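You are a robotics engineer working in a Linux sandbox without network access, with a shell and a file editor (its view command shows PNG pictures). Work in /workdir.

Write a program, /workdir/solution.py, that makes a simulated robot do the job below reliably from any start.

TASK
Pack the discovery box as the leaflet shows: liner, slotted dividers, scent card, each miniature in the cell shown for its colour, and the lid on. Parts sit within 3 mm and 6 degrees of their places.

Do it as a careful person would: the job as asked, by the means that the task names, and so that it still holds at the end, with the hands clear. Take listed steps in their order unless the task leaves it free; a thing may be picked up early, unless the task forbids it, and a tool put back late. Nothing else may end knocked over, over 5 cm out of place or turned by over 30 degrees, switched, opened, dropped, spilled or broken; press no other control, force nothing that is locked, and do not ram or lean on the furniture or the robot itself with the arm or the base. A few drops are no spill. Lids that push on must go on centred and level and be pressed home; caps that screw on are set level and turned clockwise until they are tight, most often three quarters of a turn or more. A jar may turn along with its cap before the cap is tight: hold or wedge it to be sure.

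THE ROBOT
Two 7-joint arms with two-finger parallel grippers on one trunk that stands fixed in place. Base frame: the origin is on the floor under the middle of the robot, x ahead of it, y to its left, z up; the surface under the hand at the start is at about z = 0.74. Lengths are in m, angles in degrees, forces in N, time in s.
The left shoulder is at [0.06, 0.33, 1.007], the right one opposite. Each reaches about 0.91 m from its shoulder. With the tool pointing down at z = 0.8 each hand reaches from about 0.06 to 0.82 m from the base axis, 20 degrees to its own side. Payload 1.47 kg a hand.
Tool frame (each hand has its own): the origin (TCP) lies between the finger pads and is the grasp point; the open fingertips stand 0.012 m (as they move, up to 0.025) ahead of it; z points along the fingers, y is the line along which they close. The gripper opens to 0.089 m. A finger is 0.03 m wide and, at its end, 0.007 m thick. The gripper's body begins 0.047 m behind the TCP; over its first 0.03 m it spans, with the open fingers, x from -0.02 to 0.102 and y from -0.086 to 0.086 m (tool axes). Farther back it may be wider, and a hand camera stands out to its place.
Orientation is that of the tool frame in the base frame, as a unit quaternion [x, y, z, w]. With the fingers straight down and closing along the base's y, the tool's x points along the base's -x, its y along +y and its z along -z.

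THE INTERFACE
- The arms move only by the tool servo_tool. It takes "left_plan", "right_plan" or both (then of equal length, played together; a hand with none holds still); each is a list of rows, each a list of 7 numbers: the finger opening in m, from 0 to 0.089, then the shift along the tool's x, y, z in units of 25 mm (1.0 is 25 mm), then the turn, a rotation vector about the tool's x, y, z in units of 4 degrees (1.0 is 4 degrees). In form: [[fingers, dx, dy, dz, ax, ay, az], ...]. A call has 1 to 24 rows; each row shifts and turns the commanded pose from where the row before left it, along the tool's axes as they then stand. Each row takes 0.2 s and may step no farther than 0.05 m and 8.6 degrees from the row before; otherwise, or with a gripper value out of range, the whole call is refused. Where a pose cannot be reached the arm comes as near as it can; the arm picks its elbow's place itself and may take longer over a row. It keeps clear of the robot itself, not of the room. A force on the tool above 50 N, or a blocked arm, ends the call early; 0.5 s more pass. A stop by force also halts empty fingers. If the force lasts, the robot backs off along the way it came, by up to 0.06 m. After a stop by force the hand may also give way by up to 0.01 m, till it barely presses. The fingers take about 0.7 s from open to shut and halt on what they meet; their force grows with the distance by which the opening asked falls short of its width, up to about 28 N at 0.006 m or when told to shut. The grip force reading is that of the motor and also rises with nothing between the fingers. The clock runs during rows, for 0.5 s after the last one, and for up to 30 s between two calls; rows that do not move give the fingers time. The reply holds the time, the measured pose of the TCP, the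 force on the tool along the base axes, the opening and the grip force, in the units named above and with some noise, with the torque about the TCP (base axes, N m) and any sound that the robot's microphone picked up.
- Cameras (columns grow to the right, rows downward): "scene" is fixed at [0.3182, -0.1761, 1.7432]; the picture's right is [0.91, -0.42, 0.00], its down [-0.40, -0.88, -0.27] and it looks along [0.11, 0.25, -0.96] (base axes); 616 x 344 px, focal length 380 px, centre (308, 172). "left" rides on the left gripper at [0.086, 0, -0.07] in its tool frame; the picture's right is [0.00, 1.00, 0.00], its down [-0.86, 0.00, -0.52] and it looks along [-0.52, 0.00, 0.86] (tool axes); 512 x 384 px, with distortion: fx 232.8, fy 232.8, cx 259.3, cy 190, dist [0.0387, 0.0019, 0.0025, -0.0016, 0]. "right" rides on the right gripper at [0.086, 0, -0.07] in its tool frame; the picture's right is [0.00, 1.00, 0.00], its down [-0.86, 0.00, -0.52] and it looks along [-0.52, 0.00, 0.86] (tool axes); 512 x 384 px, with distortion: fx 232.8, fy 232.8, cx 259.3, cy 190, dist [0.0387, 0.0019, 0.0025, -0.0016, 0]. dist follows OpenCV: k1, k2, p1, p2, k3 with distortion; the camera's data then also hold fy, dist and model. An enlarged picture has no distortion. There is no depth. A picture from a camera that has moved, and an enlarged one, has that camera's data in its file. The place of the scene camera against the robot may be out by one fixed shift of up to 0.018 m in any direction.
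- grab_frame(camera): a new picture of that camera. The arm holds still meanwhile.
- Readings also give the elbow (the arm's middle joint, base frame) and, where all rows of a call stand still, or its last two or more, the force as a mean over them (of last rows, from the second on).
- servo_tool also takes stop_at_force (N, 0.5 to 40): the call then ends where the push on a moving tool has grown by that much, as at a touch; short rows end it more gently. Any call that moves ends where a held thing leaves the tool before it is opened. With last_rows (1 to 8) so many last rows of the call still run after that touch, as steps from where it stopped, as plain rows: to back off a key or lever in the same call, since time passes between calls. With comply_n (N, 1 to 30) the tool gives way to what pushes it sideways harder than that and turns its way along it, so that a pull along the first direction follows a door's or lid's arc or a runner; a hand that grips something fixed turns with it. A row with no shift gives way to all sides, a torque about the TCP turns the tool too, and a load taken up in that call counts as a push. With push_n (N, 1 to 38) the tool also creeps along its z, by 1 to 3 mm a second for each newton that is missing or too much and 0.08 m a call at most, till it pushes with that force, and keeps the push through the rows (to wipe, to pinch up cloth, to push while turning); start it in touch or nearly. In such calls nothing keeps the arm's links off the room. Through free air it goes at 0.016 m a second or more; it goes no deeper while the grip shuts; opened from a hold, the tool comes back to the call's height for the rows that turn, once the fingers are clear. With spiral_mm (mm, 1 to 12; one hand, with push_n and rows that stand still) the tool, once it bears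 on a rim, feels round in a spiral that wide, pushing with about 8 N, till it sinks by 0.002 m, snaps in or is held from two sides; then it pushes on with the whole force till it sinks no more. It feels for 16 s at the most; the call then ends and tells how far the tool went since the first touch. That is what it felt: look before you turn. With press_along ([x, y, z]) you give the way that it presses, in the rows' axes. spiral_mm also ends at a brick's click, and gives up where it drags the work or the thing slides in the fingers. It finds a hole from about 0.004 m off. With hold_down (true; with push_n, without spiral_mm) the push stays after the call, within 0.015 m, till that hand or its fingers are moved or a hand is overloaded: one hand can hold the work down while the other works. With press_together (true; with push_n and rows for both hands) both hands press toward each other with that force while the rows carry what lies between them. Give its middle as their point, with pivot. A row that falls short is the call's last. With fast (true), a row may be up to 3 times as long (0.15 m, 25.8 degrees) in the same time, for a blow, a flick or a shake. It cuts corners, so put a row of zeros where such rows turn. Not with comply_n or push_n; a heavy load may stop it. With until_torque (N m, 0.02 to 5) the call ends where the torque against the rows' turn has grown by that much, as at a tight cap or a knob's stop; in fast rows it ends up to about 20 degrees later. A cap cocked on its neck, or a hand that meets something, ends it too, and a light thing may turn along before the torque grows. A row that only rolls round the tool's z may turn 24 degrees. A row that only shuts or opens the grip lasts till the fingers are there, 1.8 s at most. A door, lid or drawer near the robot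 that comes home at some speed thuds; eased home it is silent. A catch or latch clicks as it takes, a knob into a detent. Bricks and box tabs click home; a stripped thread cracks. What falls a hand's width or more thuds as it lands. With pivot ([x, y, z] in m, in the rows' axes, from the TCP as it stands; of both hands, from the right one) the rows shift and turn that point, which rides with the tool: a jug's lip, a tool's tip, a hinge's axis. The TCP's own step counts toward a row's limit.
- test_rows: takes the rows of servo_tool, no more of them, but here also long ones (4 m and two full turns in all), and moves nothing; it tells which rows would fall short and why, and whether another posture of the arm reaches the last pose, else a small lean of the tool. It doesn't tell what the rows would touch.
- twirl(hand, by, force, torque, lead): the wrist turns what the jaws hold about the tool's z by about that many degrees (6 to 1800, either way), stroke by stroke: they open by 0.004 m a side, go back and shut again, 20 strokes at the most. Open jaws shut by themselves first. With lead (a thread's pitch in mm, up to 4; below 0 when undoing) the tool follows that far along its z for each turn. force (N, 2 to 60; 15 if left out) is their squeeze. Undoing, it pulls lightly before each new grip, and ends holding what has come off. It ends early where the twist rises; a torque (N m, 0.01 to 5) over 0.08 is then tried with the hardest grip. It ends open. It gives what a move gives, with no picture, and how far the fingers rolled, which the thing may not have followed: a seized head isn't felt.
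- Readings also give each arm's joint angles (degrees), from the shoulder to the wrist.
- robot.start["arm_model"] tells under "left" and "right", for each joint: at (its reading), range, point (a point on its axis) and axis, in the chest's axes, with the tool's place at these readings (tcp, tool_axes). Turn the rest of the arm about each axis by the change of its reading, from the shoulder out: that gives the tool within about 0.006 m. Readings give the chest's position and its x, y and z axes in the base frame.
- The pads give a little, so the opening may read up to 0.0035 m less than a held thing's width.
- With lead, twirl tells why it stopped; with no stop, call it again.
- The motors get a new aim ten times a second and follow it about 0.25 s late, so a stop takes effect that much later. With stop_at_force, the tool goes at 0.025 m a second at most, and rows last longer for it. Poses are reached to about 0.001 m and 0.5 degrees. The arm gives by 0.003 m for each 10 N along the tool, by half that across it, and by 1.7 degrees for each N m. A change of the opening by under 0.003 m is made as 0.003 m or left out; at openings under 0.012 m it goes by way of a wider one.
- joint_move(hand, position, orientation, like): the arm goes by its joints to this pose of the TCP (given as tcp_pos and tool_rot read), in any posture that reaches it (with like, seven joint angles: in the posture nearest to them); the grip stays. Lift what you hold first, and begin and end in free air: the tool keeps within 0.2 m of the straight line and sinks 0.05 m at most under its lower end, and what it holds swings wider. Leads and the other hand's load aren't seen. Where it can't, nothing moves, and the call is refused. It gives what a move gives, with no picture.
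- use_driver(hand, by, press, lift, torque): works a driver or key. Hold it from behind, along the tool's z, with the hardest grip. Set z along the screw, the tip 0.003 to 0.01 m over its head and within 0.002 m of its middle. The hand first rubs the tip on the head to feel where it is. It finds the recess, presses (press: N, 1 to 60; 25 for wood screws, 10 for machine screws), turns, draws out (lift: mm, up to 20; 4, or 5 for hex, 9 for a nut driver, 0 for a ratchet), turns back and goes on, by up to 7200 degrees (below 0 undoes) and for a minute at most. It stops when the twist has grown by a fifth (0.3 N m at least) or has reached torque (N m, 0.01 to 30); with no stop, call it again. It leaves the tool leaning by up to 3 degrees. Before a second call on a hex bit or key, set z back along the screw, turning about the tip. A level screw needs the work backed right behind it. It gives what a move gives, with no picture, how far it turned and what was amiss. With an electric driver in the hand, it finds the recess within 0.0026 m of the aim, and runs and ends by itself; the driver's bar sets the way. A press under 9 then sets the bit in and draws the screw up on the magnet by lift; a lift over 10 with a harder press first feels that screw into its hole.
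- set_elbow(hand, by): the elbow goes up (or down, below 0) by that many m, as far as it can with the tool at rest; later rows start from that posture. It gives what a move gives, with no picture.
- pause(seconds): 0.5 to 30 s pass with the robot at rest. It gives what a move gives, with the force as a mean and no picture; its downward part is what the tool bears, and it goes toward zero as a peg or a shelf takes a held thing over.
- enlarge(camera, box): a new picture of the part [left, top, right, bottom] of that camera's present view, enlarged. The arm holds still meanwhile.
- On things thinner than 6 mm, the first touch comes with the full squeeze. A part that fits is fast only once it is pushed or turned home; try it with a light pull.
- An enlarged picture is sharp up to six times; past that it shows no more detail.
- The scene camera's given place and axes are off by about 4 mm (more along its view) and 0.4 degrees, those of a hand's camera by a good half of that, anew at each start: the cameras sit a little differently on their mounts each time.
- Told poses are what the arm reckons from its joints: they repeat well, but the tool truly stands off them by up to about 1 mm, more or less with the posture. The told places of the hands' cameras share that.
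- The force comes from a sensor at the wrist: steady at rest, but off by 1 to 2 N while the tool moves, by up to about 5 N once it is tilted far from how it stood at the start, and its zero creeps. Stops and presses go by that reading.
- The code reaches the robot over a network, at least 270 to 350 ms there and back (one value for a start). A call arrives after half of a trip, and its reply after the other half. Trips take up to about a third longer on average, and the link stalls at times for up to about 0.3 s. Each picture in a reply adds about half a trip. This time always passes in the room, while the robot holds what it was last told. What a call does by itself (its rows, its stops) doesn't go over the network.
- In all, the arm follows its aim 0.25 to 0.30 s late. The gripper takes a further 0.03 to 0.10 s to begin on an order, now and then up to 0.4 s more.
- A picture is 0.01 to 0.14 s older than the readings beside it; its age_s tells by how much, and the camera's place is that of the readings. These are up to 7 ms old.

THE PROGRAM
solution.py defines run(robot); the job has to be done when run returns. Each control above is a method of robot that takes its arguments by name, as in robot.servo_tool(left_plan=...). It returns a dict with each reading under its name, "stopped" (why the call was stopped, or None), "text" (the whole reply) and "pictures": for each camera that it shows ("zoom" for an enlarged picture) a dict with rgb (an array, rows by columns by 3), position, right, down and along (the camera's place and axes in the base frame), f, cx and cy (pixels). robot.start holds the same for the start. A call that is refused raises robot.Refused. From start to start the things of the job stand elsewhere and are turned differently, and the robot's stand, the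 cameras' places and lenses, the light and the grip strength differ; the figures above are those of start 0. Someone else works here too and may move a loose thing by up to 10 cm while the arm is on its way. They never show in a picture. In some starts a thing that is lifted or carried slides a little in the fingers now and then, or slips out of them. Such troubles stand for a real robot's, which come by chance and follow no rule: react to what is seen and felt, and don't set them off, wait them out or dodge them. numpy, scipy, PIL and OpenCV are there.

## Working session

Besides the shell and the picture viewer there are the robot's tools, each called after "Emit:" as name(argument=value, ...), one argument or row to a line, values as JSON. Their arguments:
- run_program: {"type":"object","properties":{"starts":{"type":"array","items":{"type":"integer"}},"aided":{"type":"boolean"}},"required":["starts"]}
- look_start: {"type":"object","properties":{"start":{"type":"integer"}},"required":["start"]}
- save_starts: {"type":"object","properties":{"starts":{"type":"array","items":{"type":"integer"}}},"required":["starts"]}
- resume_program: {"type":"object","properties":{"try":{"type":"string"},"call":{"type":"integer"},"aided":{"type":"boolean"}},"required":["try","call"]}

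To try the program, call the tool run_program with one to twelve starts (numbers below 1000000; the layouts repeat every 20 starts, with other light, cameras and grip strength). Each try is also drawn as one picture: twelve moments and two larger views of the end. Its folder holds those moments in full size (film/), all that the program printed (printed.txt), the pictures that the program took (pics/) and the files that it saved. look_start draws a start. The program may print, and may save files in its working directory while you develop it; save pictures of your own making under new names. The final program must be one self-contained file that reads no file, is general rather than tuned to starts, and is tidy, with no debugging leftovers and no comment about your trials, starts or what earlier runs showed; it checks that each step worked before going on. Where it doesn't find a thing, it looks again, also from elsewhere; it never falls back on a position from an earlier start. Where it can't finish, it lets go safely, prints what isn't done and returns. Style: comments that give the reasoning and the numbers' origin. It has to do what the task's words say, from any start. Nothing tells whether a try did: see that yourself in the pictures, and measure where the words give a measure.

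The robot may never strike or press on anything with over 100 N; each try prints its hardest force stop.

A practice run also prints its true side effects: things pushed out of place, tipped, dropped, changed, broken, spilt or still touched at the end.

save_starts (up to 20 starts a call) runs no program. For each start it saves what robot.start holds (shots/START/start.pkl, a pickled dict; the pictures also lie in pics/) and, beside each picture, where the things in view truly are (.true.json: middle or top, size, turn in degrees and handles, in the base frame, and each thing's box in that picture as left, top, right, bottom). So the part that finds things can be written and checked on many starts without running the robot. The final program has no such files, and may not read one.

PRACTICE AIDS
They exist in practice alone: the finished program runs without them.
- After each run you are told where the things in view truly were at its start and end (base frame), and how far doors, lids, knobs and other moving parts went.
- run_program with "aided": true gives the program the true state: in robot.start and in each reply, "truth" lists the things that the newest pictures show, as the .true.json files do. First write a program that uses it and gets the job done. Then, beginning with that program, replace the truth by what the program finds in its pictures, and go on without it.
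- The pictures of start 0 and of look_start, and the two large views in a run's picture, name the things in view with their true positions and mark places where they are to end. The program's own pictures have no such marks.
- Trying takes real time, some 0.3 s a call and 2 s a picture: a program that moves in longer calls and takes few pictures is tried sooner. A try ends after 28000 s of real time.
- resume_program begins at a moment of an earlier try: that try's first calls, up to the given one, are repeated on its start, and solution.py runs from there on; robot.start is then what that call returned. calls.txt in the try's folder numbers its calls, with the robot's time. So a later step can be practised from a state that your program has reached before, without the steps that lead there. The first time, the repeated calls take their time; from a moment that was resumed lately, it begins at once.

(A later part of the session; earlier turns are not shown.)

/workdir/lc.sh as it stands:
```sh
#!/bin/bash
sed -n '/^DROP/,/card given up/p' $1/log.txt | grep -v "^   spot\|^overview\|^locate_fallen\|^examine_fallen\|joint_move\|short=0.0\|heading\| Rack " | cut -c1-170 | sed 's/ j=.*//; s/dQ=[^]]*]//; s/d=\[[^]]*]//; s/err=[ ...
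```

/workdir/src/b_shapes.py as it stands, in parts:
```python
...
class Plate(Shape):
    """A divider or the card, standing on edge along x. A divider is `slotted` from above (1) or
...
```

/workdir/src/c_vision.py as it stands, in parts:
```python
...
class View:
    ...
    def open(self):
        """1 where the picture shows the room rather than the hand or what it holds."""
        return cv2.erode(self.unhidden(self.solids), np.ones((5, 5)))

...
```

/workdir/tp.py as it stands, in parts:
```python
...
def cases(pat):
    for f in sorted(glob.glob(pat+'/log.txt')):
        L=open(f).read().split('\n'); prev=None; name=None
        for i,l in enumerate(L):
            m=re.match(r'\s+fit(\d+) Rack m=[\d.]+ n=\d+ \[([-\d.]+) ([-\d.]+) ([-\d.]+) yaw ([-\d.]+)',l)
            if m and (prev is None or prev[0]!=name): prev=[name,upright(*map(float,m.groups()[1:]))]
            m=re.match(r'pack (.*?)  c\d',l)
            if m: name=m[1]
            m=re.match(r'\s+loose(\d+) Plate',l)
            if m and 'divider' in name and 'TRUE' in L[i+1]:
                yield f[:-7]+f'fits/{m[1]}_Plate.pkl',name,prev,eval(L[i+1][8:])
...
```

Emit:
run_program(
  starts=[1003,1005,1008,1009,1013,1014,1101,1104],
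  aided=true,
)

```text
start 1003: the program ran to its end; ended at 1184 s after 412 calls; force stops 0; side effects: none; picture: runs/079_start1003/film.png
truly, at the start (base frame, m): discovery box middle [0.572, -0.037, 0.757], turned 138.0 degrees; grooved liner middle [0.668, 0.187, 0.76], turned -140.0 degrees; black divider middle [0.402, 0.175, 0.77], turned -109.0 degrees; yellow divider middle [0.459, 0.156, 0.77], turned -109.0 degrees; black divider middle [0.43, 0.165, 0.77], turned -109.0 degrees; yellow divider middle [0.487, 0.146, 0.77], turned -109.0 degrees; scent card middle [0.516, 0.136, 0.773], turned -109.0 degrees; red miniature middle [0.422, -0.176, 0.768], turned -175.0 degrees; orange miniature middle [0.731, -0.235, 0.768], turned -120.0 degrees; yellow miniature middle [0.628, -0.172, 0.768], turned 116.0 degrees; green miniature middle [0.725, -0.141, 0.768], turned -12.0 degrees; teal miniature middle [0.496, -0.179, 0.768], turned 16.0 degrees; blue miniature middle [0.717, -0.043, 0.768], turned 46.0 degrees; purple miniature middle [0.451, 0.003, 0.768], turned -41.0 degrees; pink miniature middle [0.624, -0.391, 0.768], turned 115.0 degrees; white miniature middle [0.498, -0.424, 0.768], turned 65.0 degrees
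truly, at the end (base frame, m): discovery box middle [0.572, -0.036, 0.757], turned 137.0 degrees; grooved liner middle [0.573, -0.036, 0.766], turned -43.0 degrees; black divider middle [0.582, -0.026, 0.764], turned -42.0 degrees; black divider middle [0.559, -0.05, 0.764], turned -42.0 degrees; yellow divider middle [0.558, -0.027, 0.764], turned 48.0 degrees; scent card middle [0.482, 0.093, 0.762], turned -85.0 degrees; red miniature middle [0.422, -0.176, 0.768], turned -175.0 degrees; orange miniature middle [0.731, -0.235, 0.768], turned -120.0 degrees; yellow miniature middle [0.628, -0.172, 0.768], turned 116.0 degrees; green miniature middle [0.725, -0.141, 0.768], turned -12.0 degrees; teal miniature middle [0.496, -0.179, 0.768], turned 16.0 degrees; blue miniature middle [0.717, -0.043, 0.768], turned 46.0 degrees; purple miniature middle [0.451, 0.003, 0.768], turned -41.0 degrees; pink miniature middle [0.624, -0.391, 0.768], turned 115.0 degrees; white miniature middle [0.498, -0.424, 0.768], turned 65.0 degrees; ribboned lid middle [0.573, -0.036, 0.801], turned -43.0 degrees
Trouble: the scent card slipped out of the fingers.
The fingers did not get under the scent card.
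The fingers did not get under the scent card.
The fingers did not get under the scent card.
The fingers did not get under the scent card.
The fingers did not get under the scent card.
The fingers did not get under the scent card.
The fingers did not get under the scent card.
The fingers did not get under the scent card.
The fingers did not get under the scent card.
The fingers did not get under the scent card.
The fingers did not get under the scent card.
The fingers did not get under the scent card.
The fingers did not get under the scent card.
The fingers did not get under the scent card.
card given up the scent card lies flat and cannot be pushed to an edge
The box is packed and closed.

start 1005: the program ran to its end; ended at 1100 s after 379 calls; force stops 0; side effects: none; picture: runs/079_start1005/film.png
truly, at the start (base frame, m): discovery box middle [0.58, 0.019, 0.757], turned 0.0 degrees; grooved liner middle [0.629, 0.227, 0.761], turned 48.0 degrees; black divider middle [0.364, 0.312, 0.77], turned -99.0 degrees; yellow divider middle [0.424, 0.302, 0.77], turned -99.0 degrees; black divider middle [0.394, 0.307, 0.77], turned -99.0 degrees; yellow divider middle [0.453, 0.298, 0.77], turned -99.0 degrees; scent card middle [0.483, 0.293, 0.773], turned -99.0 degrees; red miniature middle [0.643, -0.112, 0.768], turned 61.0 degrees; orange miniature middle [0.575, -0.302, 0.768], turned 151.0 degrees; yellow miniature middle [0.374, 0.0, 0.768], turned 83.0 degrees; green miniature middle [0.708, 0.087, 0.768], turned -135.0 degrees; teal miniature middle [0.509, -0.202, 0.768], turned 170.0 degrees; blue miniature middle [0.567, -0.359, 0.768], turned 44.0 degrees; purple miniature middle [0.503, 0.146, 0.77], turned -46.0 degrees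; pink miniature middle [0.388, -0.062, 0.768], turned 5.0 degrees; white miniature middle [0.484, -0.03, 0.77], turned 8.0 degrees
truly, at the end (base frame, m): discovery box middle [0.58, 0.019, 0.757], turned 0.0 degrees; grooved liner middle [0.581, 0.019, 0.766], turned 1.0 degrees; black divider middle [0.58, 0.033, 0.764], turned -179.0 degrees; yellow divider middle [0.597, 0.017, 0.764], turned 91.0 degrees; yellow divider middle [0.564, 0.016, 0.764], turned 91.0 degrees; scent card middle [0.581, 0.072, 0.775], turned -180.0 degrees; red miniature middle [0.643, -0.112, 0.768], turned 61.0 degrees; orange miniature middle [0.575, -0.302, 0.768], turned 151.0 degrees; yellow miniature middle [0.374, 0.0, 0.768], turned 83.0 degrees; green miniature middle [0.708, 0.087, 0.768], turned -135.0 degrees; teal miniature middle [0.509, -0.202, 0.768], turned 170.0 degrees; blue miniature middle [0.567, -0.359, 0.768], turned 44.0 degrees; purple miniature middle [0.46, 0.042, 0.77], turned -60.0 degrees; pink miniature middle [0.388, -0.062, 0.768], turned 5.0 degrees; white miniature middle [0.484, -0.03, 0.77], turned 8.0 degrees; ribboned lid middle [0.582, 0.019, 0.801], turned 1.0 degrees
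Trouble: the scent card slipped out of the fingers.
The fingers did not get under the scent card.
The box is packed and closed.

start 1008: the program ran to its end; ended at 656 s after 228 calls; force stops 0; side effects: none; picture: runs/079_start1008/film.png
truly, at the start (base frame, m): discovery box middle [0.609, 0.033, 0.757], turned 144.0 degrees; grooved liner middle [0.59, 0.209, 0.76], turned 151.0 degrees; black divider middle [0.336, 0.203, 0.77], turned -93.0 degrees; yellow divider middle [0.396, 0.2, 0.77], turned -93.0 degrees; black divider middle [0.366, 0.202, 0.77], turned -93.0 degrees; yellow divider middle [0.426, 0.198, 0.77], turned -93.0 degrees; scent card middle [0.456, 0.197, 0.773], turned -93.0 degrees; red miniature middle [0.599, -0.225, 0.768], turned 83.0 degrees; orange miniature middle [0.613, -0.145, 0.77], turned 7.0 degrees; yellow miniature middle [0.382, -0.171, 0.768], turned 147.0 degrees; green miniature middle [0.342, -0.007, 0.768], turned 33.0 degrees; teal miniature middle [0.646, -0.333, 0.768], turned 27.0 degrees; blue miniature middle [0.522, -0.182, 0.768], turned 41.0 degrees; purple miniature middle [0.488, 0.036, 0.77], turned 26.0 degrees; pink miniature middle [0.467, -0.075, 0.77], turned 120.0 degrees; white miniature middle [0.568, -0.345, 0.768], turned -71.0 degrees
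truly, at the end (base frame, m): discovery box middle [0.609, 0.032, 0.757], turned 145.0 degrees; grooved liner middle [0.608, 0.032, 0.766], turned -35.0 degrees; black divider middle [0.616, 0.043, 0.764], turned -35.0 degrees; yellow divider middle [0.62, 0.02, 0.764], turned 55.0 degrees; black divider middle [0.597, 0.016, 0.764], turned -35.0 degrees; yellow divider middle [0.592, 0.039, 0.764], turned 55.0 degrees; scent card middle [0.626, 0.15, 0.741], turned -14.0 degrees; red miniature middle [0.599, -0.225, 0.768], turned 83.0 degrees; orange miniature middle [0.613, -0.145, 0.77], turned 7.0 degrees; yellow miniature middle [0.382, -0.171, 0.768], turned 147.0 degrees; green miniature middle [0.342, -0.007, 0.768], turned 33.0 degrees; teal miniature middle [0.646, -0.333, 0.768], turned 27.0 degrees; blue miniature middle [0.522, -0.182, 0.768], turned 41.0 degrees; purple miniature middle [0.488, 0.036, 0.77], turned 26.0 degrees; pink miniature middle [0.467, -0.075, 0.77], turned 120.0 degrees; white miniature middle [0.568, -0.345, 0.768], turned -71.0 degrees
Trouble: the scent card slipped out of the fingers.
card given up the scent card lies flat and cannot be pushed to an edge
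The box is packed and closed.

start 1009: the program ran to its end; ended at 1199 s after 404 calls; force stops 0; side effects: none; picture: runs/079_start1009/film.png
truly, at the start (base frame, m): discovery box middle [0.663, 0.004, 0.757], turned -27.0 degrees; grooved liner middle [0.654, 0.281, 0.76], turned 134.0 degrees; black divider middle [0.389, 0.233, 0.77], turned -89.0 degrees; yellow divider middle [0.449, 0.234, 0.77], turned -89.0 degrees; black divider middle [0.419, 0.233, 0.77], turned -89.0 degrees; yellow divider middle [0.479, 0.234, 0.77], turned -89.0 degrees; scent card middle [0.509, 0.235, 0.773], turned -89.0 degrees; red miniature middle [0.569, 0.138, 0.77], turned 3.0 degrees; orange miniature middle [0.582, -0.354, 0.768], turned 149.0 degrees; yellow miniature middle [0.686, -0.132, 0.768], turned -7.0 degrees; green miniature middle [0.729, 0.141, 0.768], turned -165.0 degrees; teal miniature middle [0.459, -0.039, 0.768], turned 139.0 degrees; blue miniature middle [0.475, -0.259, 0.768], turned -23.0 degrees; purple miniature middle [0.428, 0.103, 0.768], turned 82.0 degrees; pink miniature middle [0.707, -0.279, 0.768], turned 63.0 degrees; white miniature middle [0.545, -0.057, 0.769], turned -175.0 degrees
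truly, at the end (base frame, m): discovery box middle [0.663, 0.004, 0.757], turned -27.0 degrees; scent card middle [0.687, 0.051, 0.775], turned -27.0 degrees; red miniature middle [0.569, 0.138, 0.77], turned 3.0 degrees; orange miniature middle [0.582, -0.354, 0.768], turned 149.0 degrees; yellow miniature middle [0.686, -0.132, 0.768], turned -7.0 degrees; green miniature middle [0.729, 0.141, 0.768], turned -165.0 degrees; teal miniature middle [0.459, -0.039, 0.768], turned 139.0 degrees; blue miniature middle [0.475, -0.259, 0.768], turned -23.0 degrees; purple miniature middle [0.428, 0.103, 0.768], turned 82.0 degrees; pink miniature middle [0.707, -0.279, 0.768], turned 63.0 degrees; white miniature middle [0.545, -0.057, 0.769], turned -175.0 degrees; ribboned lid middle [0.663, 0.004, 0.801], turned 153.0 degrees; tube connector middle [0.42, 0.493, 0.746], turned 0.0 degrees; tube connector middle [0.457, 0.515, 0.746], turned 0.0 degrees; tube connector middle [0.494, 0.497, 0.746], turned 0.0 degrees; divider rack middle [0.442, 0.233, 0.751], turned -83.0 degrees
Trouble: the scent card slipped out of the fingers.
Trouble: the scent card slipped out of the fingers.
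Trouble: the scent card has not gone where it was pushed.
The box is packed and closed.

start 1013: the program ran to its end; ended at 1138 s after 403 calls; force stops 0; side effects: none; picture: runs/079_start1013/film.png
truly, at the start (base frame, m): discovery box middle [0.518, -0.03, 0.757], turned -24.0 degrees; grooved liner middle [0.559, 0.255, 0.76], turned -72.0 degrees; black divider middle [0.316, 0.278, 0.77], turned -100.0 degrees; yellow divider middle [0.375, 0.268, 0.77], turned -100.0 degrees; black divider middle [0.346, 0.273, 0.77], turned -100.0 degrees; yellow divider middle [0.405, 0.262, 0.77], turned -100.0 degrees; scent card middle [0.434, 0.257, 0.773], turned -100.0 degrees; red miniature middle [0.505, -0.29, 0.768], turned 73.0 degrees; orange miniature middle [0.356, -0.344, 0.768], turned -53.0 degrees; yellow miniature middle [0.396, 0.009, 0.769], turned 41.0 degrees; green miniature middle [0.657, 0.128, 0.768], turned -62.0 degrees; teal miniature middle [0.586, -0.282, 0.768], turned -104.0 degrees; blue miniature middle [0.581, -0.42, 0.768], turned 151.0 degrees; purple miniature middle [0.407, 0.084, 0.77], turned 75.0 degrees; pink miniature middle [0.675, -0.296, 0.768], turned -24.0 degrees; white miniature middle [0.546, -0.195, 0.768], turned -168.0 degrees
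truly, at the end (base frame, m): discovery box middle [0.518, -0.03, 0.757], turned -24.0 degrees; grooved liner middle [0.519, -0.031, 0.766], turned -24.0 degrees; black divider middle [0.525, -0.019, 0.764], turned -24.0 degrees; yellow divider middle [0.533, -0.041, 0.764], turned -114.0 degrees; yellow divider middle [0.503, -0.028, 0.764], turned -114.0 degrees; scent card middle [0.541, 0.016, 0.775], turned 156.0 degrees; red miniature middle [0.505, -0.29, 0.768], turned 73.0 degrees; orange miniature middle [0.356, -0.344, 0.768], turned -53.0 degrees; yellow miniature middle [0.396, 0.009, 0.769], turned 41.0 degrees; green miniature middle [0.657, 0.128, 0.768], turned -62.0 degrees; teal miniature middle [0.586, -0.282, 0.768], turned -104.0 degrees; blue miniature middle [0.581, -0.42, 0.768], turned 151.0 degrees; purple miniature middle [0.407, 0.084, 0.77], turned 75.0 degrees; pink miniature middle [0.675, -0.296, 0.768], turned -24.0 degrees; white miniature middle [0.546, -0.195, 0.768], turned -168.0 degrees; ribboned lid middle [0.519, -0.031, 0.801], turned 156.0 degrees
Trouble: the scent card slipped out of the fingers.
The box is packed and closed.

start 1014: the program ran to its end; ended at 631 s after 246 calls; force stops 0; side effects: none; picture: runs/079_start1014/film.png
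truly, at the start (base frame, m): discovery box middle [0.539, 0.049, 0.757], turned -120.0 degrees; grooved liner middle [0.618, 0.267, 0.76], turned 82.0 degrees; black divider middle [0.392, 0.276, 0.77], turned -117.0 degrees; yellow divider middle [0.446, 0.249, 0.77], turned -117.0 degrees; black divider middle [0.419, 0.263, 0.77], turned -117.0 degrees; yellow divider middle [0.472, 0.235, 0.77], turned -117.0 degrees; scent card middle [0.499, 0.222, 0.773], turned -117.0 degrees; red miniature middle [0.583, -0.123, 0.768], turned -63.0 degrees; orange miniature middle [0.496, -0.209, 0.768], turned -19.0 degrees; yellow miniature middle [0.373, 0.12, 0.768], turned -54.0 degrees; green miniature middle [0.561, -0.178, 0.768], turned -173.0 degrees; teal miniature middle [0.343, -0.282, 0.768], turned 34.0 degrees; blue miniature middle [0.712, -0.269, 0.768], turned 157.0 degrees; purple miniature middle [0.341, 0.052, 0.768], turned 64.0 degrees; pink miniature middle [0.615, -0.196, 0.768], turned 76.0 degrees; white miniature middle [0.66, -0.397, 0.768], turned -156.0 degrees
truly, at the end (base frame, m): discovery box middle [0.539, 0.049, 0.757], turned -120.0 degrees; grooved liner middle [0.539, 0.049, 0.766], turned 60.0 degrees; black divider middle [0.527, 0.055, 0.764], turned -120.0 degrees; yellow divider middle [0.55, 0.061, 0.764], turned 150.0 degrees; black divider middle [0.556, 0.039, 0.764], turned 60.0 degrees; yellow divider middle [0.533, 0.033, 0.764], turned 150.0 degrees; scent card middle [0.465, 0.136, 0.754], turned 28.0 degrees; red miniature middle [0.583, -0.123, 0.768], turned -63.0 degrees; orange miniature middle [0.496, -0.209, 0.768], turned -19.0 degrees; yellow miniature middle [0.373, 0.12, 0.768], turned -54.0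 degrees; green miniature middle [0.561, -0.178, 0.768], turned -173.0 degrees; teal miniature middle [0.343, -0.282, 0.768], turned 34.0 degrees; blue miniature middle [0.712, -0.269, 0.768], turned 157.0 degrees; purple miniature middle [0.341, 0.052, 0.768], turned 64.0 degrees; pink miniature middle [0.615, -0.196, 0.768], turned 76.0 degrees; white miniature middle [0.66, -0.397, 0.768], turned -156.0 degrees
Trouble: the scent card slipped out of the fingers.
card given up the scent card lies flat and cannot be pushed to an edge
The box is packed and closed.

start 1101: the program ran to its end; ended at 1031 s after 361 calls; force stops 0; side effects: none; picture: runs/079_start1101/film.png
truly, at the start (base frame, m): discovery box middle [0.516, 0.072, 0.757], turned 102.0 degrees; grooved liner middle [0.543, 0.333, 0.76], turned 63.0 degrees; black divider middle [0.257, 0.246, 0.77], turned -65.0 degrees; yellow divider middle [0.312, 0.271, 0.77], turned -65.0 degrees; black divider middle [0.284, 0.258, 0.77], turned -65.0 degrees; yellow divider middle [0.339, 0.283, 0.77], turned -65.0 degrees; scent card middle [0.366, 0.296, 0.773], turned -65.0 degrees; red miniature middle [0.562, -0.103, 0.768], turned 89.0 degrees; orange miniature middle [0.504, -0.285, 0.768], turned 114.0 degrees; yellow miniature middle [0.385, 0.058, 0.77], turned 172.0 degrees; green miniature middle [0.673, -0.271, 0.768], turned -170.0 degrees; teal miniature middle [0.451, 0.184, 0.768], turned -36.0 degrees; blue miniature middle [0.275, -0.308, 0.768], turned 76.0 degrees; purple miniature middle [0.563, -0.04, 0.769], turned -28.0 degrees; pink miniature middle [0.47, -0.217, 0.768], turned -32.0 degrees; white miniature middle [0.347, -0.288, 0.768], turned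 -36.0 degrees
truly, at the end (base frame, m): discovery box middle [0.517, 0.072, 0.757], turned 101.0 degrees; grooved liner middle [0.517, 0.073, 0.766], turned 101.0 degrees; black divider middle [0.504, 0.07, 0.764], turned -79.0 degrees; yellow divider middle [0.516, 0.09, 0.764], turned 11.0 degrees; black divider middle [0.536, 0.076, 0.764], turned -79.0 degrees; yellow divider middle [0.523, 0.057, 0.764], turned 11.0 degrees; scent card middle [0.422, 0.125, 0.768], turned -94.0 degrees; red miniature middle [0.562, -0.103, 0.768], turned 89.0 degrees; orange miniature middle [0.504, -0.285, 0.768], turned 114.0 degrees; yellow miniature middle [0.385, 0.058, 0.77], turned 172.0 degrees; green miniature middle [0.673, -0.271, 0.768], turned -170.0 degrees; teal miniature middle [0.451, 0.184, 0.768], turned -36.0 degrees; blue miniature middle [0.275, -0.308, 0.768], turned 76.0 degrees; purple miniature middle [0.563, -0.04, 0.769], turned -28.0 degrees; pink miniature middle [0.47, -0.217, 0.768], turned -32.0 degrees; white miniature middle [0.347, -0.288, 0.768], turned -36.0 degrees
Trouble: the scent card slipped out of the fingers.
card given up the scent card was not found
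The box is packed and closed.

start 1104: the program ran to its end; ended at 1136 s after 395 calls; force stops 0; side effects: none; picture: runs/079_start1104/film.png
truly, at the start (base frame, m): discovery box middle [0.539, 0.045, 0.757], turned 169.0 degrees; grooved liner middle [0.651, 0.252, 0.76], turned 175.0 degrees; black divider middle [0.397, 0.238, 0.77], turned -77.0 degrees; yellow divider middle [0.455, 0.252, 0.77], turned -77.0 degrees; black divider middle [0.426, 0.245, 0.77], turned -77.0 degrees; yellow divider middle [0.484, 0.259, 0.77], turned -77.0 degrees; scent card middle [0.514, 0.265, 0.773], turned -77.0 degrees; red miniature middle [0.663, -0.308, 0.768], turned -174.0 degrees; orange miniature middle [0.441, -0.105, 0.769], turned -42.0 degrees; yellow miniature middle [0.37, -0.087, 0.768], turned -114.0 degrees; green miniature middle [0.474, -0.213, 0.768], turned -113.0 degrees; teal miniature middle [0.585, -0.365, 0.768], turned -100.0 degrees; blue miniature middle [0.827, -0.319, 0.768], turned 74.0 degrees; purple miniature middle [0.364, 0.042, 0.768], turned -35.0 degrees; pink miniature middle [0.623, -0.169, 0.768], turned 41.0 degrees; white miniature middle [0.533, -0.19, 0.768], turned -148.0 degrees
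truly, at the end (base frame, m): discovery box middle [0.541, 0.053, 0.757], turned 167.0 degrees; grooved liner middle [0.543, 0.053, 0.766], turned -13.0 degrees; black divider middle [0.546, 0.067, 0.764], turned -13.0 degrees; yellow divider middle [0.558, 0.047, 0.764], turned -103.0 degrees; black divider middle [0.538, 0.035, 0.764], turned -13.0 degrees; yellow divider middle [0.526, 0.055, 0.764], turned -103.0 degrees; scent card middle [0.546, 0.067, 0.783], turned -13.0 degrees; red miniature middle [0.663, -0.308, 0.768], turned -174.0 degrees; orange miniature middle [0.441, -0.105, 0.769], turned -42.0 degrees; yellow miniature middle [0.37, -0.087, 0.768], turned -114.0 degrees; green miniature middle [0.474, -0.213, 0.768], turned -113.0 degrees; teal miniature middle [0.585, -0.365, 0.768], turned -100.0 degrees; blue miniature middle [0.827, -0.319, 0.768], turned 74.0 degrees; purple miniature middle [0.364, 0.042, 0.768], turned -35.0 degrees; pink miniature middle [0.623, -0.169, 0.768], turned 41.0 degrees; white miniature middle [0.533, -0.19, 0.768], turned -148.0 degrees
Trouble: the scent card slipped out of the fingers.
The fingers did not get under the scent card.
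The fingers did not get under the scent card.
The fingers did not get under the scent card.
The fingers did not get under the scent card.
The fingers did not get under the scent card.
The fingers did not get under the scent card.
The fingers did not get under the scent card.
The fingers did not get under the scent card.
The fingers did not get under the scent card.
The fingers did not get under the scent card.
The fingers did not get under the scent card.
The fingers did not get under the scent card.
The fingers did not get under the scent card.
The fingers did not get under the scent card.
The fingers did not get under the scent card.
card given up the scent card lies flat and cannot be pushed to an edge
The box is packed and closed.
```

```bash
cd /workdir && for s in 1003 1008 1014 1101 1104; do echo "=== $s"; ls runs/079_start$s/state*; ./lc.sh runs/079_start$s | head -22 | cut -c1-170; done; for s in 1005 1009 1013; do echo "=== $s"; ./lc.sh runs/079_start$s | grep -A1 "route\|^>>\|^scoop\|^shove" | grep -v "^--\|^shove" | head -40 | cut -c1-150; done
```

```text
=== 1003
runs/079_start1003/state180.pkl
DROP scent card at [541.6 97.4 924.6 yaw 90 tilt 0.2] k=6/21
>> Trouble: the scent card slipped out of the fingers.
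 loose033 Plate m=0.91 n=163 [460.1 155.1 763.8 yaw -88 tilt 89.8] merit 1.05 mid [487. 145. 764.]
 loose035 Plate m=1.00 n=164 [460 155.1 763.4 yaw 50.6 tilt 89.6] merit 1.13 mid [487. 145. 764.]
 TRUE [([0.487, 0.145, 0.763], -110, 90)]
rescue_card c193
 route 5 edge 350 card [487.3 145.3 763.6] [(6, 55, [487, 91], 110)] 0s
shove scent card left c208
 feel l 797>782 short=5.1 gap=15.5 c214
 fit036 Plate m=0.98 n=164 [511.5 95.8 763.7 yaw 48.1 tilt 89.8] 
scoop left c220
 feel l 798>777 short=27 gap=28.5 c224
>> The fingers did not get under the scent card.
 fit037 Plate m=1.00 n=164 [511.6 95.7 764 yaw 20.5 tilt 89.8] 
scoop right c230
 feel r 798>777 short=27.7 gap=27.5 c235
>> The fingers did not get under the scent card.
 fit038 Plate m=1.00 n=164 [511.5 95.6 763.7 yaw 20.4 tilt 89.8] 
scoop left c242
 feel l 798>777 short=26.6 gap=27.5 c247
>> The fingers did not get under the scent card.
 fit039 Plate m=0.89 n=164 [511.7 95.7 763.7 yaw 1.5 tilt 89.9] 
=== 1008
runs/079_start1008/state177.pkl
DROP scent card at [609.2 94.1 925.6 yaw 135.6 tilt 0.3] k=10/19
>> Trouble: the scent card slipped out of the fingers.
 loose032 Plate m=1.00 n=164 [632 178.4 741.4 yaw -95.1 tilt 89.9] merit 1.13 mid [625. 150. 741.]
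 loose033 Plate m=1.00 n=164 [618.2 122 741 yaw -168.5 tilt 89.9] merit 1.13 mid [625. 150. 741.]
 TRUE [([0.626, 0.15, 0.741], -14, 90)]
rescue_card c192
 route 5 edge 302 card [625.1 150.2 741. ] None 4s
 route 9 edge 302 card [625.1 150.2 741. ] None 32s
>> card given up the scent card lies flat and cannot be pushed to an edge
=== 1014
runs/079_start1014/state194.pkl
DROP scent card at [493.6 94.7 925 yaw 84.4 tilt 0.4] k=28/42
>> Trouble: the scent card slipped out of the fingers.
 loose034 Plate m=1.00 n=160 [478.5 112.9 750.2 yaw -25.1 tilt 80.9] merit 1.12 mid [464. 138. 755.]
 loose036 Plate m=1.00 n=164 [478.5 112.7 750.5 yaw -26.3 tilt 81.2] merit 1.12 mid [464. 138. 755.]
 TRUE [([0.465, 0.136, 0.754], 28, 81)]
rescue_card c209
 route 5 edge 302 card [464.3 137.6 755. ] None 0s
 route 9 edge 302 card [464.3 137.6 755. ] None 0s
>> card given up the scent card lies flat and cannot be pushed to an edge
=== 1101
runs/079_start1101/state214.pkl
DROP scent card at [466.7 60.7 924.7 yaw 100.9 tilt 0.3] k=11/17
>> Trouble: the scent card slipped out of the fingers.
 loose046 Plate m=0.72 n=68 [574 99.7 733.4 yaw 103.2 tilt 9.8] merit 0.44 mid [570. 96. 762.]
 TRUE [([0.442, 0.126, 0.771], -79, 6)]
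 loose047 Plate m=0.58 n=188 [658.7 195.7 736.5 yaw 89.2 tilt 2.8] merit 0.55 mid [658. 195. 765.]
 TRUE [([0.442, 0.126, 0.771], -79, 6)]
 loose048 Plate m=0.29 n=157 [802.9 -186.2 739.6 yaw -0.3 tilt 5.4] merit 0.32 mid [ 802. -183. 768.]
 TRUE [([0.442, 0.126, 0.771], -79, 6)]
 loose049 Plate m=0.90 n=10 [463 57.9 745.2 yaw 100.7 tilt 8.3] merit 0.42 mid [467. 58. 774.]
 TRUE [([0.442, 0.126, 0.771], -79, 6)]
 loose050 Plate m=0.63 n=164 [675.3 -184 790.9 yaw 90.9 tilt 88.8] merit 0.61 mid [ 675. -155. 792.]
 TRUE [([0.442, 0.126, 0.771], -79, 6)]
 loose051 Plate m=0.44 n=164 [694.6 236.3 810.8 yaw -109.6 tilt 82.4] merit 0.42 mid [687. 209. 815.]
 TRUE [([0.442, 0.126, 0.771], -79, 6)]
 TRUE [([0.442, 0.126, 0.771], -79, 6)]
>> card given up the scent card was not found
=== 1104
runs/079_start1104/state174.pkl
DROP scent card at [545.2 78.2 897.4 yaw 168.5 tilt 0.1] k=19/21
>> Trouble: the scent card slipped out of the fingers.
 loose030 Plate m=1.00 n=164 [548.1 87.8 783.7 yaw -174.6 tilt 89.7] merit 1.04 mid [542. 59. 784.]
 TRUE [([0.542, 0.059, 0.783], -11, 90)]
rescue_card c181
scoop left c194
 feel l 818>797 short=21.8 gap=27.6 c198
>> The fingers did not get under the scent card.
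 fit031 Plate m=1.00 n=164 [547.8 88.2 783.5 yaw -177.9 tilt 90] 
scoop right c204
 feel r 818>797 short=22.3 gap=27.6 c208
>> The fingers did not get under the scent card.
 fit032 Plate m=1.00 n=164 [547.9 88.4 783.6 yaw -161.5 tilt 89.9] 
scoop left c216
 feel l 818>797 short=12.9 gap=28.4 c219
>> The fingers did not get under the scent card.
 fit033 Plate m=1.00 n=164 [549.8 91 783.4 yaw -143.3 tilt 90] 
scoop right c225
 feel r 818>797 short=17.5 gap=27.6 c229
>> The fingers did not get under the scent card.
 fit034 Plate m=1.00 n=164 [549.9 91.3 783.6 yaw 109.2 tilt 89.9] 
scoop right c236
=== 1005
>> Trouble: the scent card slipped out of the fingers.
 loose038 Plate m=1.00 n=162 [503.8 251.3 741.1 yaw 69.3 tilt 89.5] merit 1.13 mid [530. 240. 741.]
 route 5 edge 301.2 card [530.5 240. 741.3] None 3s
 route 9 edge 301.2 card [530.5 240. 741.3] [(4, 15, [535, 254], 78), (2, 35, [528, 220], 78), (7, 85, [605, 245], 139), (5, 60, [585, 190], -178), (0
clear_away purple miniature c202
 route 5 edge 301.2 card [530.5 240. 741.3] None 4s
 route 9 edge 301.2 card [530.5 240. 741.3] [(4, 15, [535, 254], 78), (2, 35, [528, 220], 78), (7, 85, [605, 245], 139), (5, 60, [585, 190], -178), (0
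 feel l 775>760 short=5.2 gap=15.5 c219
 route 5 edge 301.2 card [535.6 255.6 741.5] None 4s
 route 9 edge 301.2 card [535.6 255.6 741.5] [(4, 10, [538, 265], 81), (2, 45, [531, 221], 81), (7, 80, [603, 247], 139), (5, 60, [583, 192], -178), (
 feel l 775>760 short=5.6 gap=16 c231
 route 5 edge 301.2 card [538.3 265.6 741.5] [(2, 45, [529, 221], 79), (27, 80, [603, 244], 136), (5, 65, [580, 185], -178), (0, 150, [430, 179], -178
 feel l 775>760 short=5.5 gap=15.5 c243
 route 5 edge 301.2 card [527.6 219.6 741.6] [(7, 85, [604, 246], 140), (5, 60, [585, 191], -177), (0, 140, [445, 184], -177), (0, 135, [310, 178], -1
 feel l 775>760 short=5.4 gap=16 c254
 route 5 edge 301.2 card [598.2 252.7 741.7] [(5, 60, [580, 197], -177), (0, 150, [430, 189], -177), (8, 5, [425, 189], 179), (0, 110, [315, 190], 179
 feel l 775>760 short=5.6 gap=16.4 c264
 route 5 edge 301.2 card [585. 195. 741.4] [(0, 140, [445, 185], -176), (0, 135, [311, 176], -176)] 1s
 feel l 775>760 short=5.6 gap=16 c275
 route 5 edge 301.2 card [443.4 185. 741.3] [(10, 10, [453, 185], 177), (0, 140, [314, 193], 177)] 1s
 feel l 775>760 short=5.5 gap=15.5 c288
 route 5 edge 301.2 card [454.8 185.1 741.5] [(0, 140, [315, 185], 180)] 0s
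 feel l 775>760 short=5.3 gap=16 c300
scoop left c308
 feel l 776>755 short=22 gap=27.2 c312
>> The fingers did not get under the scent card.
 fit048 Plate m=1.00 n=164 [312.4 156.2 741.2 yaw 127.9 tilt 89.7] 
scoop left c319
hand_over left c325
>> The box is packed and closed.
real 1104s cpu 76s
=== 1009
>> Trouble: the scent card slipped out of the fingers.
 loose039 Plate m=1.00 n=112 [580.1 245.5 741.9 yaw -111.5 tilt 89.5] merit 0.97 mid [551. 244. 742.]
 route 5 edge 350 card [550.9 243.9 741.2] [(2, 10, [550, 254], -87), (6, 120, [472, 330], -1), (2, 115, [357, 332], -1)] 1s
 feel l 775>760 short=5.5 gap=16.5 c230
 route 5 edge 350 card [551. 255.3 741.2] [(6, 125, [468, 331], 2), (2, 110, [358, 326], 2)] 1s
 feel l 776>760 short=5.5 gap=15.9 c241
>> Trouble: the scent card has not gone where it was pushed.
 loose045 Plate m=1.00 n=160 [478.7 331.1 741.6 yaw -27.8 tilt 89.6] merit 1.12 mid [499. 352. 741.]
 route 5 edge 350 card [498.9 351.8 741.4] [(4, 15, [487, 361], 146), (6, 50, [535, 348], -178), (0, 145, [390, 342], -178), (0, 30, [360, 341], -178)
 feel l 775>760 short=5.5 gap=15.9 c274
 route 5 edge 350 card [485.5 362.7 741.4] [(6, 55, [537, 347], -178), (0, 150, [387, 340], -178), (0, 30, [357, 339], -178)] 1s
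 feel l 775>760 short=5.2 gap=15.6 c286
 route 5 edge 350 card [540.2 342.1 741.4] [(4, 15, [525, 343], -179), (0, 150, [375, 340], -179), (0, 15, [360, 340], -179)] 1s
 feel l 775>760 short=5.3 gap=15.9 c297
 route 5 edge 350 card [523. 343.5 741.8] [(0, 150, [373, 351], 177), (0, 15, [358, 351], 177)] 1s
 feel l 775>760 short=5.4 gap=16.5 c308
 route 5 edge 350 card [371.2 351.2 741.1] [(0, 10, [361, 352], 177)] 0s
 feel l 775>760 short=5.4 gap=15.6 c321
scoop left c328
hand_over left c334
>> The box is packed and closed.
real 1138s cpu 85s
=== 1013
>> Trouble: the scent card slipped out of the fingers.
 loose035 Plate m=1.00 n=164 [531.1 167.6 741.1 yaw 9.6 tilt 89.9] merit 1.13 mid [505. 154. 741.]
 route 5 edge 249.3 card [505.1 153.8 741.6] [(11, 75, [577, 155], 64), (21, 95, [492, 197], 64), (10, 105, [405, 153], -11), (2, 150, [257, 183], -11
 feel l 775>760 short=5.2 gap=15.5 c230
 route 5 edge 249.3 card [575.5 150.4 741.4] [(25, 40, [537, 159], 92), (9, 60, [482, 179], 49), (30, 85, [405, 153], -12), (2, 150, [258, 184], -12)]
 feel l 774>759 short=5.1 gap=0 c243
 route 5 edge 249.3 card [535.8 155.6 741.5] [(9, 55, [485, 175], 50), (10, 60, [434, 147], 7), (2, 145, [290, 130], 7), (10, 30, [260, 133], -15)] 2s
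 feel l 775>760 short=5.4 gap=16.6 c254
 route 5 edge 249.3 card [487.4 180.5 741.9] [(10, 75, [420, 154], -5), (2, 145, [276, 168], -5), (10, 15, [261, 171], -16)] 2s
 feel l 776>760 short=5.2 gap=15.8 c265
 route 5 edge 249.3 card [418. 149.5 741.6] [(10, 15, [403, 149], -4), (2, 145, [258, 158], -4)] 2s
 feel l 775>760 short=5.2 gap=16.6 c277
 route 5 edge 249.3 card [400. 149. 741.3] [(4, 10, [410, 149], 7), (2, 150, [261, 132], 7)] 1s
 feel l 775>760 short=5.3 gap=15.5 c289
 route 5 edge 249.3 card [401.8 149.1 741.7] [(10, 10, [392, 150], -7), (2, 135, [258, 167], -7)] 1s
 feel l 775>760 short=5.3 gap=15.8 c301
 route 5 edge 249.3 card [389.8 150. 741.4] [(8, 10, [400, 148], -12), (2, 145, [258, 180], -12)] 1s
 feel l 775>760 short=5.1 gap=15.8 c313
 route 5 edge 249.3 card [390.4 149.8 741.6] [(8, 10, [400, 148], -13), (2, 145, [259, 180], -13)] 1s
 feel l 775>760 short=5.2 gap=16.6 c325
 route 5 edge 249.3 card [394.6 149.3 741.8] [(2, 130, [266, 165], -7), (10, 5, [261, 166], -11)] 1s
 feel l 775>760 short=5.3 gap=15.5 c337
 route 5 edge 249.3 card [264.8 164.1 742.1] [(2, 5, [260, 165], -7)] 1s
 feel l 775>760 short=5.2 gap=15.8 c350
scoop left c357
line_up left c363
>> The box is packed and closed.
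real 1105s cpu 70s
```

```bash
cd /workdir && python3 - <<'EOF'
import cv2,glob,numpy as np
ims=[]
for s in (1003,1008,1014,1101,1104):
    f=sorted(glob.glob(f'runs/079_start{s}/fits/*Plate.jpg'))
    import re
    log=open(f'runs/079_start{s}/log.txt').read()
    log=log[log.index('DROP'):]
    m=re.findall(r'loose(\d+) Plate',log)
    im=cv2.imread(f'runs/079_start{s}/fits/{m[0]}_Plate.jpg') if m else None
    if im is None: continue
    im=cv2.resize(im,None,fx=0.8,fy=0.8); w=1230
    c=np.zeros((im.shape[0],w,3),np.uint8); c[:,:min(w,im.shape[1])]=im[:,:w]; cv2.putText(c,str(s),(5,25),0,0.8,(0,0,255),2); ims.append(c)
cv2.imwrite('v/m.png',np.vstack(ims))
EOF
```

```text
(no output)
```

View /workdir/v/m.png

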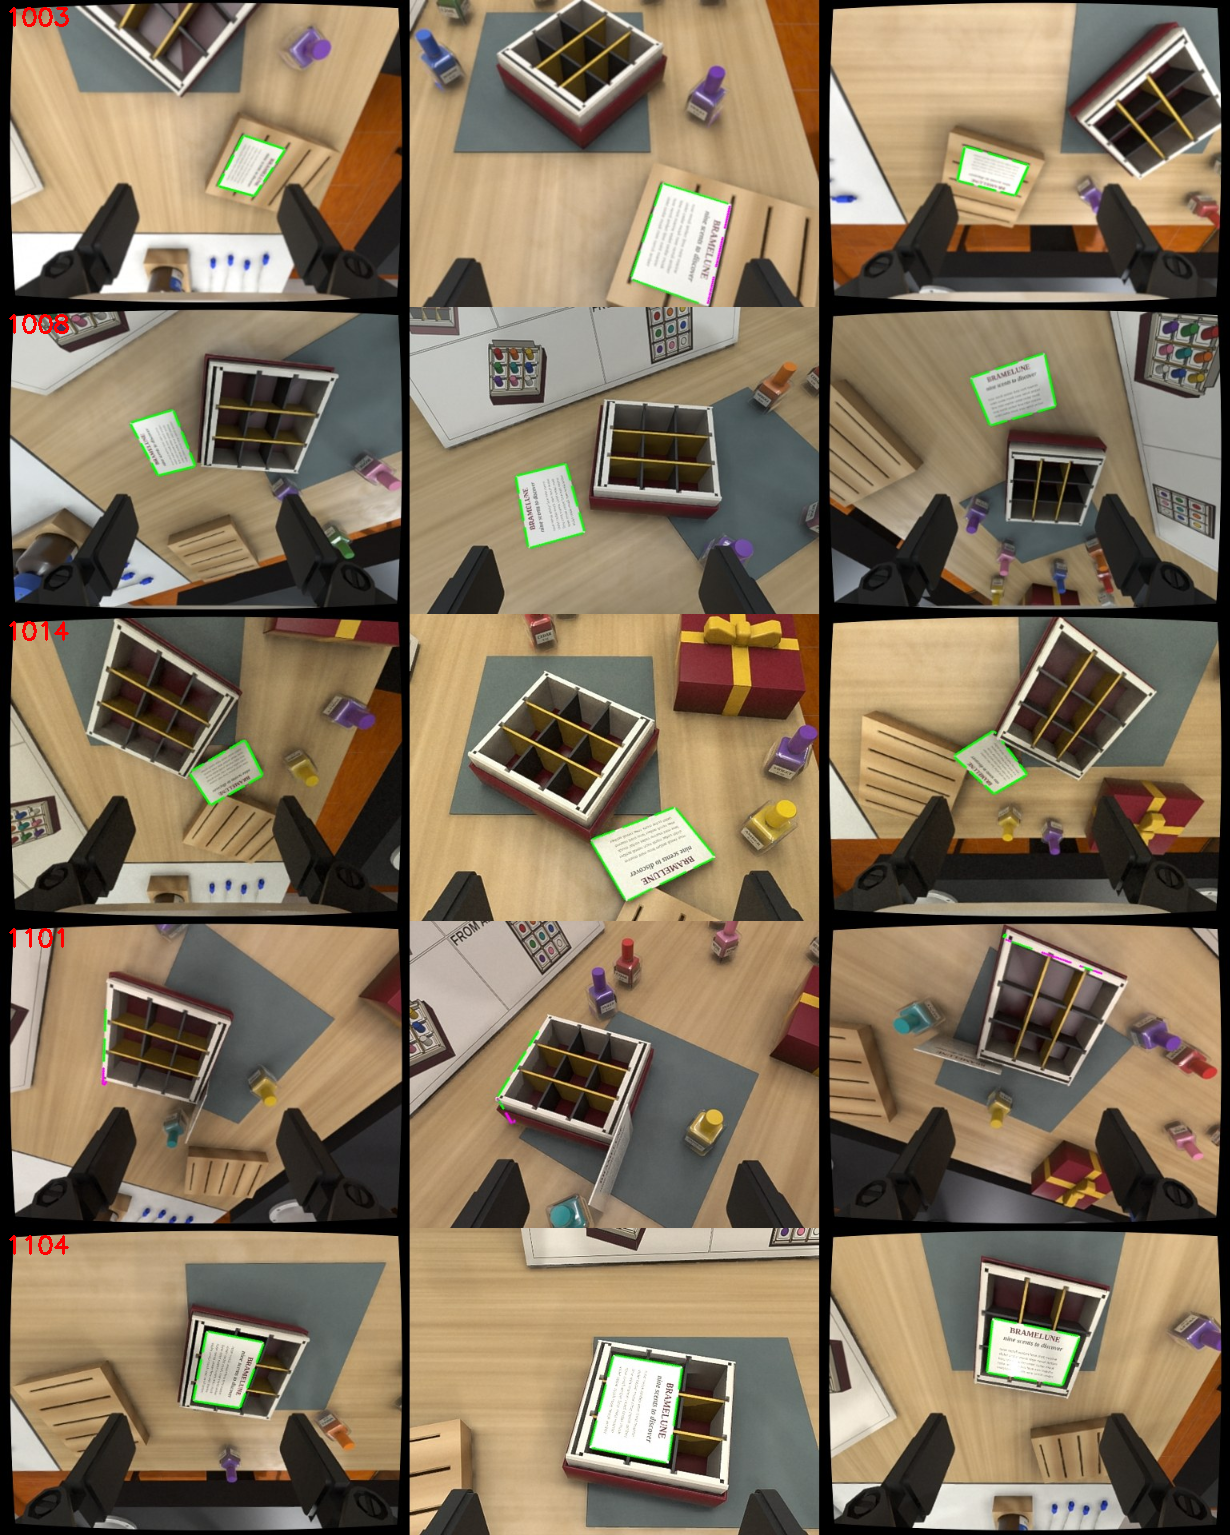

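```bash
cd /workdir && grep -A4 "^scoop" runs/079_start1003/log.txt | grep "scoop\|feel\|STOP" | head -16 | cut -c1-200; grep -A4 "^scoop" runs/079_start1005/log.txt | grep "scoop\|feel\|STOP" | cut -c1-200;  grep -B1 -A3 "^shove" runs/079_start1003/log.txt | cut -c1-200; grep -n "class Rack" -A22 src/b_shapes.py; grep -i "rack" runs/079_start1003/log.txt | tail -4 | cut -c1-200; ls runs/079_start1003/pics | sed -n '1,400p' | awk -F_ '$1>212 && $1<232' | grep png
```

```text
scoop left   c220 j=[48, -21, -41, 159, 89, 29, -135] [430.9 191.1 887.8 yaw 120.4 tilt 55.2]
   feel l 858>798 short=0.0 err=[-0.7, 0.1, -0.9] dF=[-0.1, 0.0, 0.0] dQ=[0.01, 0.02, -0.01] gap=28.5 c223
   feel l 798>777 short=27.0 err=[1.9, -18.2, 19.9] dF=[-0.3, 0.0, 1.2] dQ=[-0.07, 0.03, 0.01] gap=28.5 c224
scoop right   c230 j=[42, -53, -35, 134, -27, 93, 18] [330.8 -400.3 1060.4 yaw -179.9 tilt 0.2]
   feel r 858>798 short=0.0 err=[-0.0, 0.3, -0.3] dF=[-0.9, 0.4, 3.2] dQ=[-0.19, 0.06, 0.02] gap=27.5 c234
   feel r 798>777 short=27.7 err=[1.6, -18.6, 20.5] dF=[0.2, -0.7, -2.3] dQ=[0.16, -0.0, 0.0] gap=27.5 c235
scoop left   c242 j=[15, 13, 54, 133, -69, 75, 141] [382.9 35.4 886.6 yaw -150.1 tilt 55.1]
   feel l 858>798 short=0.0 err=[0.5, 0.1, 0.1] dF=[-0.1, 0.4, -0.1] dQ=[0.02, 0.0, -0.01] gap=27.5 c246
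   feel l 798>777 short=26.6 err=[1.7, -17.2, 20.2] dF=[0.2, -0.1, 0.7] dQ=[0.04, 0.0, 0.0] gap=27.5 c247
scoop left   c254 j=[-88, 99, 90, 133, -53, 60, -55] [482.7 207.4 886.2 yaw 90.1 tilt 55.1]
   feel l 858>798 short=0.0 err=[0.6, 0.4, -0.4] dF=[0.2, 0.4, -0.2] dQ=[-0.0, 0.05, -0.0] gap=28.5 c256
   feel l 798>777 short=23.3 err=[-15.7, -1.0, 17.2] dF=[0.1, -0.3, 0.2] dQ=[0.03, -0.05, 0.0] gap=28.5 c257
scoop right   c263 j=[40, -52, -34, 134, -26, 92, 16] [330.4 -401.3 1058.5 yaw -179.9 tilt 0.2]
   feel r 858>798 short=0.0 err=[0.4, 0.3, -0.5] dF=[0.0, -0.6, 0.6] dQ=[0.0, -0.01, 0.0] gap=27.5 c268
scoop right   c276 j=[37, -51, -33, 134, -25, 91, 14] [331.4 -400.8 1058.0 yaw -179.9 tilt 0.2]
   feel r 859>798 short=0.0 err=[0.3, 0.0, 0.7] dF=[-0.1, 0.1, -0.1] dQ=[-0.02, -0.0, -0.0] gap=27.5 c280
scoop left   c308 j=[65, -34, -35, 161, -24, 51, -99] [301.8 177.4 866.5 yaw 30.2 tilt 0.2]
   feel l 836>776 short=0.0 err=[0.0, -0.0, -0.3] dF=[-0.1, 0.3, 0.0] dQ=[-0.03, -0.01, 0.0] gap=27.6 c311
   feel l 776>755 short=22.0 err=[0.5, 14.7, 16.4] dF=[0.1, -0.3, 1.2] dQ=[0.07, 0.02, 0.01] gap=27.2 c312
scoop left   c319 j=[54, -32, -24, 162, -16, 49, -105] [299.3 178.7 866.8 yaw 30.3 tilt 0.2]
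   feel l 835>775 short=0.0 err=[0.6, 0.0, -0.5] dF=[-0.4, 0.1, 0.1] dQ=[-0.03, 0.06, 0.01] gap=28.0 c322
   feel l 775>755 short=0.0 err=[0.8, 0.3, -0.4] dF=[0.1, 0.3, -0.5] dQ=[0.03, -0.01, -0.01] gap=28.0 c323
   feel r 950>950 short=0.0 err=[-0.0, 0.4, -0.3] dF=[0.0, 0.0, 0.1] dQ=[-0.01, 0.01, 0.01] gap=15.5 c335
   route 5 edge 350.0 card [487.3 145.3 763.6] [(6, 55, [487.0, 91.0], 110)] 0s
shove scent card left  c208 j=[-4, -40, -7, 136, -4, 84, -10] [330.5 401.0 1059.2 yaw 179.7 tilt 0.2]
   feel l 852>797 short=0.0 err=[1.4, 0.0, 0.2] dF=[0.2, -0.2, -0.1] dQ=[-0.05, -0.05, 0.01] gap=15.5 c212
   feel l 797>782 short=5.1 err=[1.1, 0.1, 5.0] dF=[0.2, 0.0, 0.3] dQ=[-0.01, -0.01, -0.0] gap=15.5 c214
   fit036 Plate m=0.98 n=164 [511.5 95.8 763.7 yaw 48.1 tilt 89.8] d=[3.93, 0.9, 4.27, 0.97, 14.68, -0.57] 
269:class Rack(Shape):
270-    """A wooden block on a wooden table: it is known by the plates that still stand in it."""
271-    extent = block((-63, 63), (-78, 78), (0, 22))
272-    bulk = [extent]
273-    slots = (-60, -30, 0, 30, 60)
274-    turns, guesses, symmetry = range(0, 360, 4), (0,), 1
275-
276-    def __init__(self, stock):
277-        self.stock = stock
278-
279-    @property
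280-    def plates(self):
281-        return [(thing.shape, thing.local) for thing in self.stock
282-                if getattr(thing.carrier, "shape", None) is self]
283-
284-    @property
285-    def solids(self):
286-        """The block counts as 2 lower, so that it hides no plate that has fallen on it."""
287-        return [self.extent - 2 * Z] + [plate.solids[0] + T[:3, 3] for plate, T in self.plates]
288-
289-    @property
290-    def pattern(self):
291-        filled = {T[1, 3]: plate.colour for plate, T in self.plates}
   fit032 Rack m=0.00 n=0 [459.2 156.2 740.0 yaw -109.6 tilt 0.0] d=[-0.0, -0.0, 0.0, 0.0, 0.0, -0.0] 
   spot Rack  0.42 [522.2 3.2 740.0 yaw -137.6 tilt 0.0]
   fit034 Rack m=0.00 n=0 [459.2 156.2 740.0 yaw -109.6 tilt 0.0] d=[-0.0, -0.0, 0.0, 0.0, 0.0, -0.0] 
   spot Rack  0.44 [362.2 75.2 740.0 yaw -81.6 tilt 0.0]
218_left.png
220_zoom.png
224_left.png
226_left.png
228_zoom.png
231_zoom.png
```

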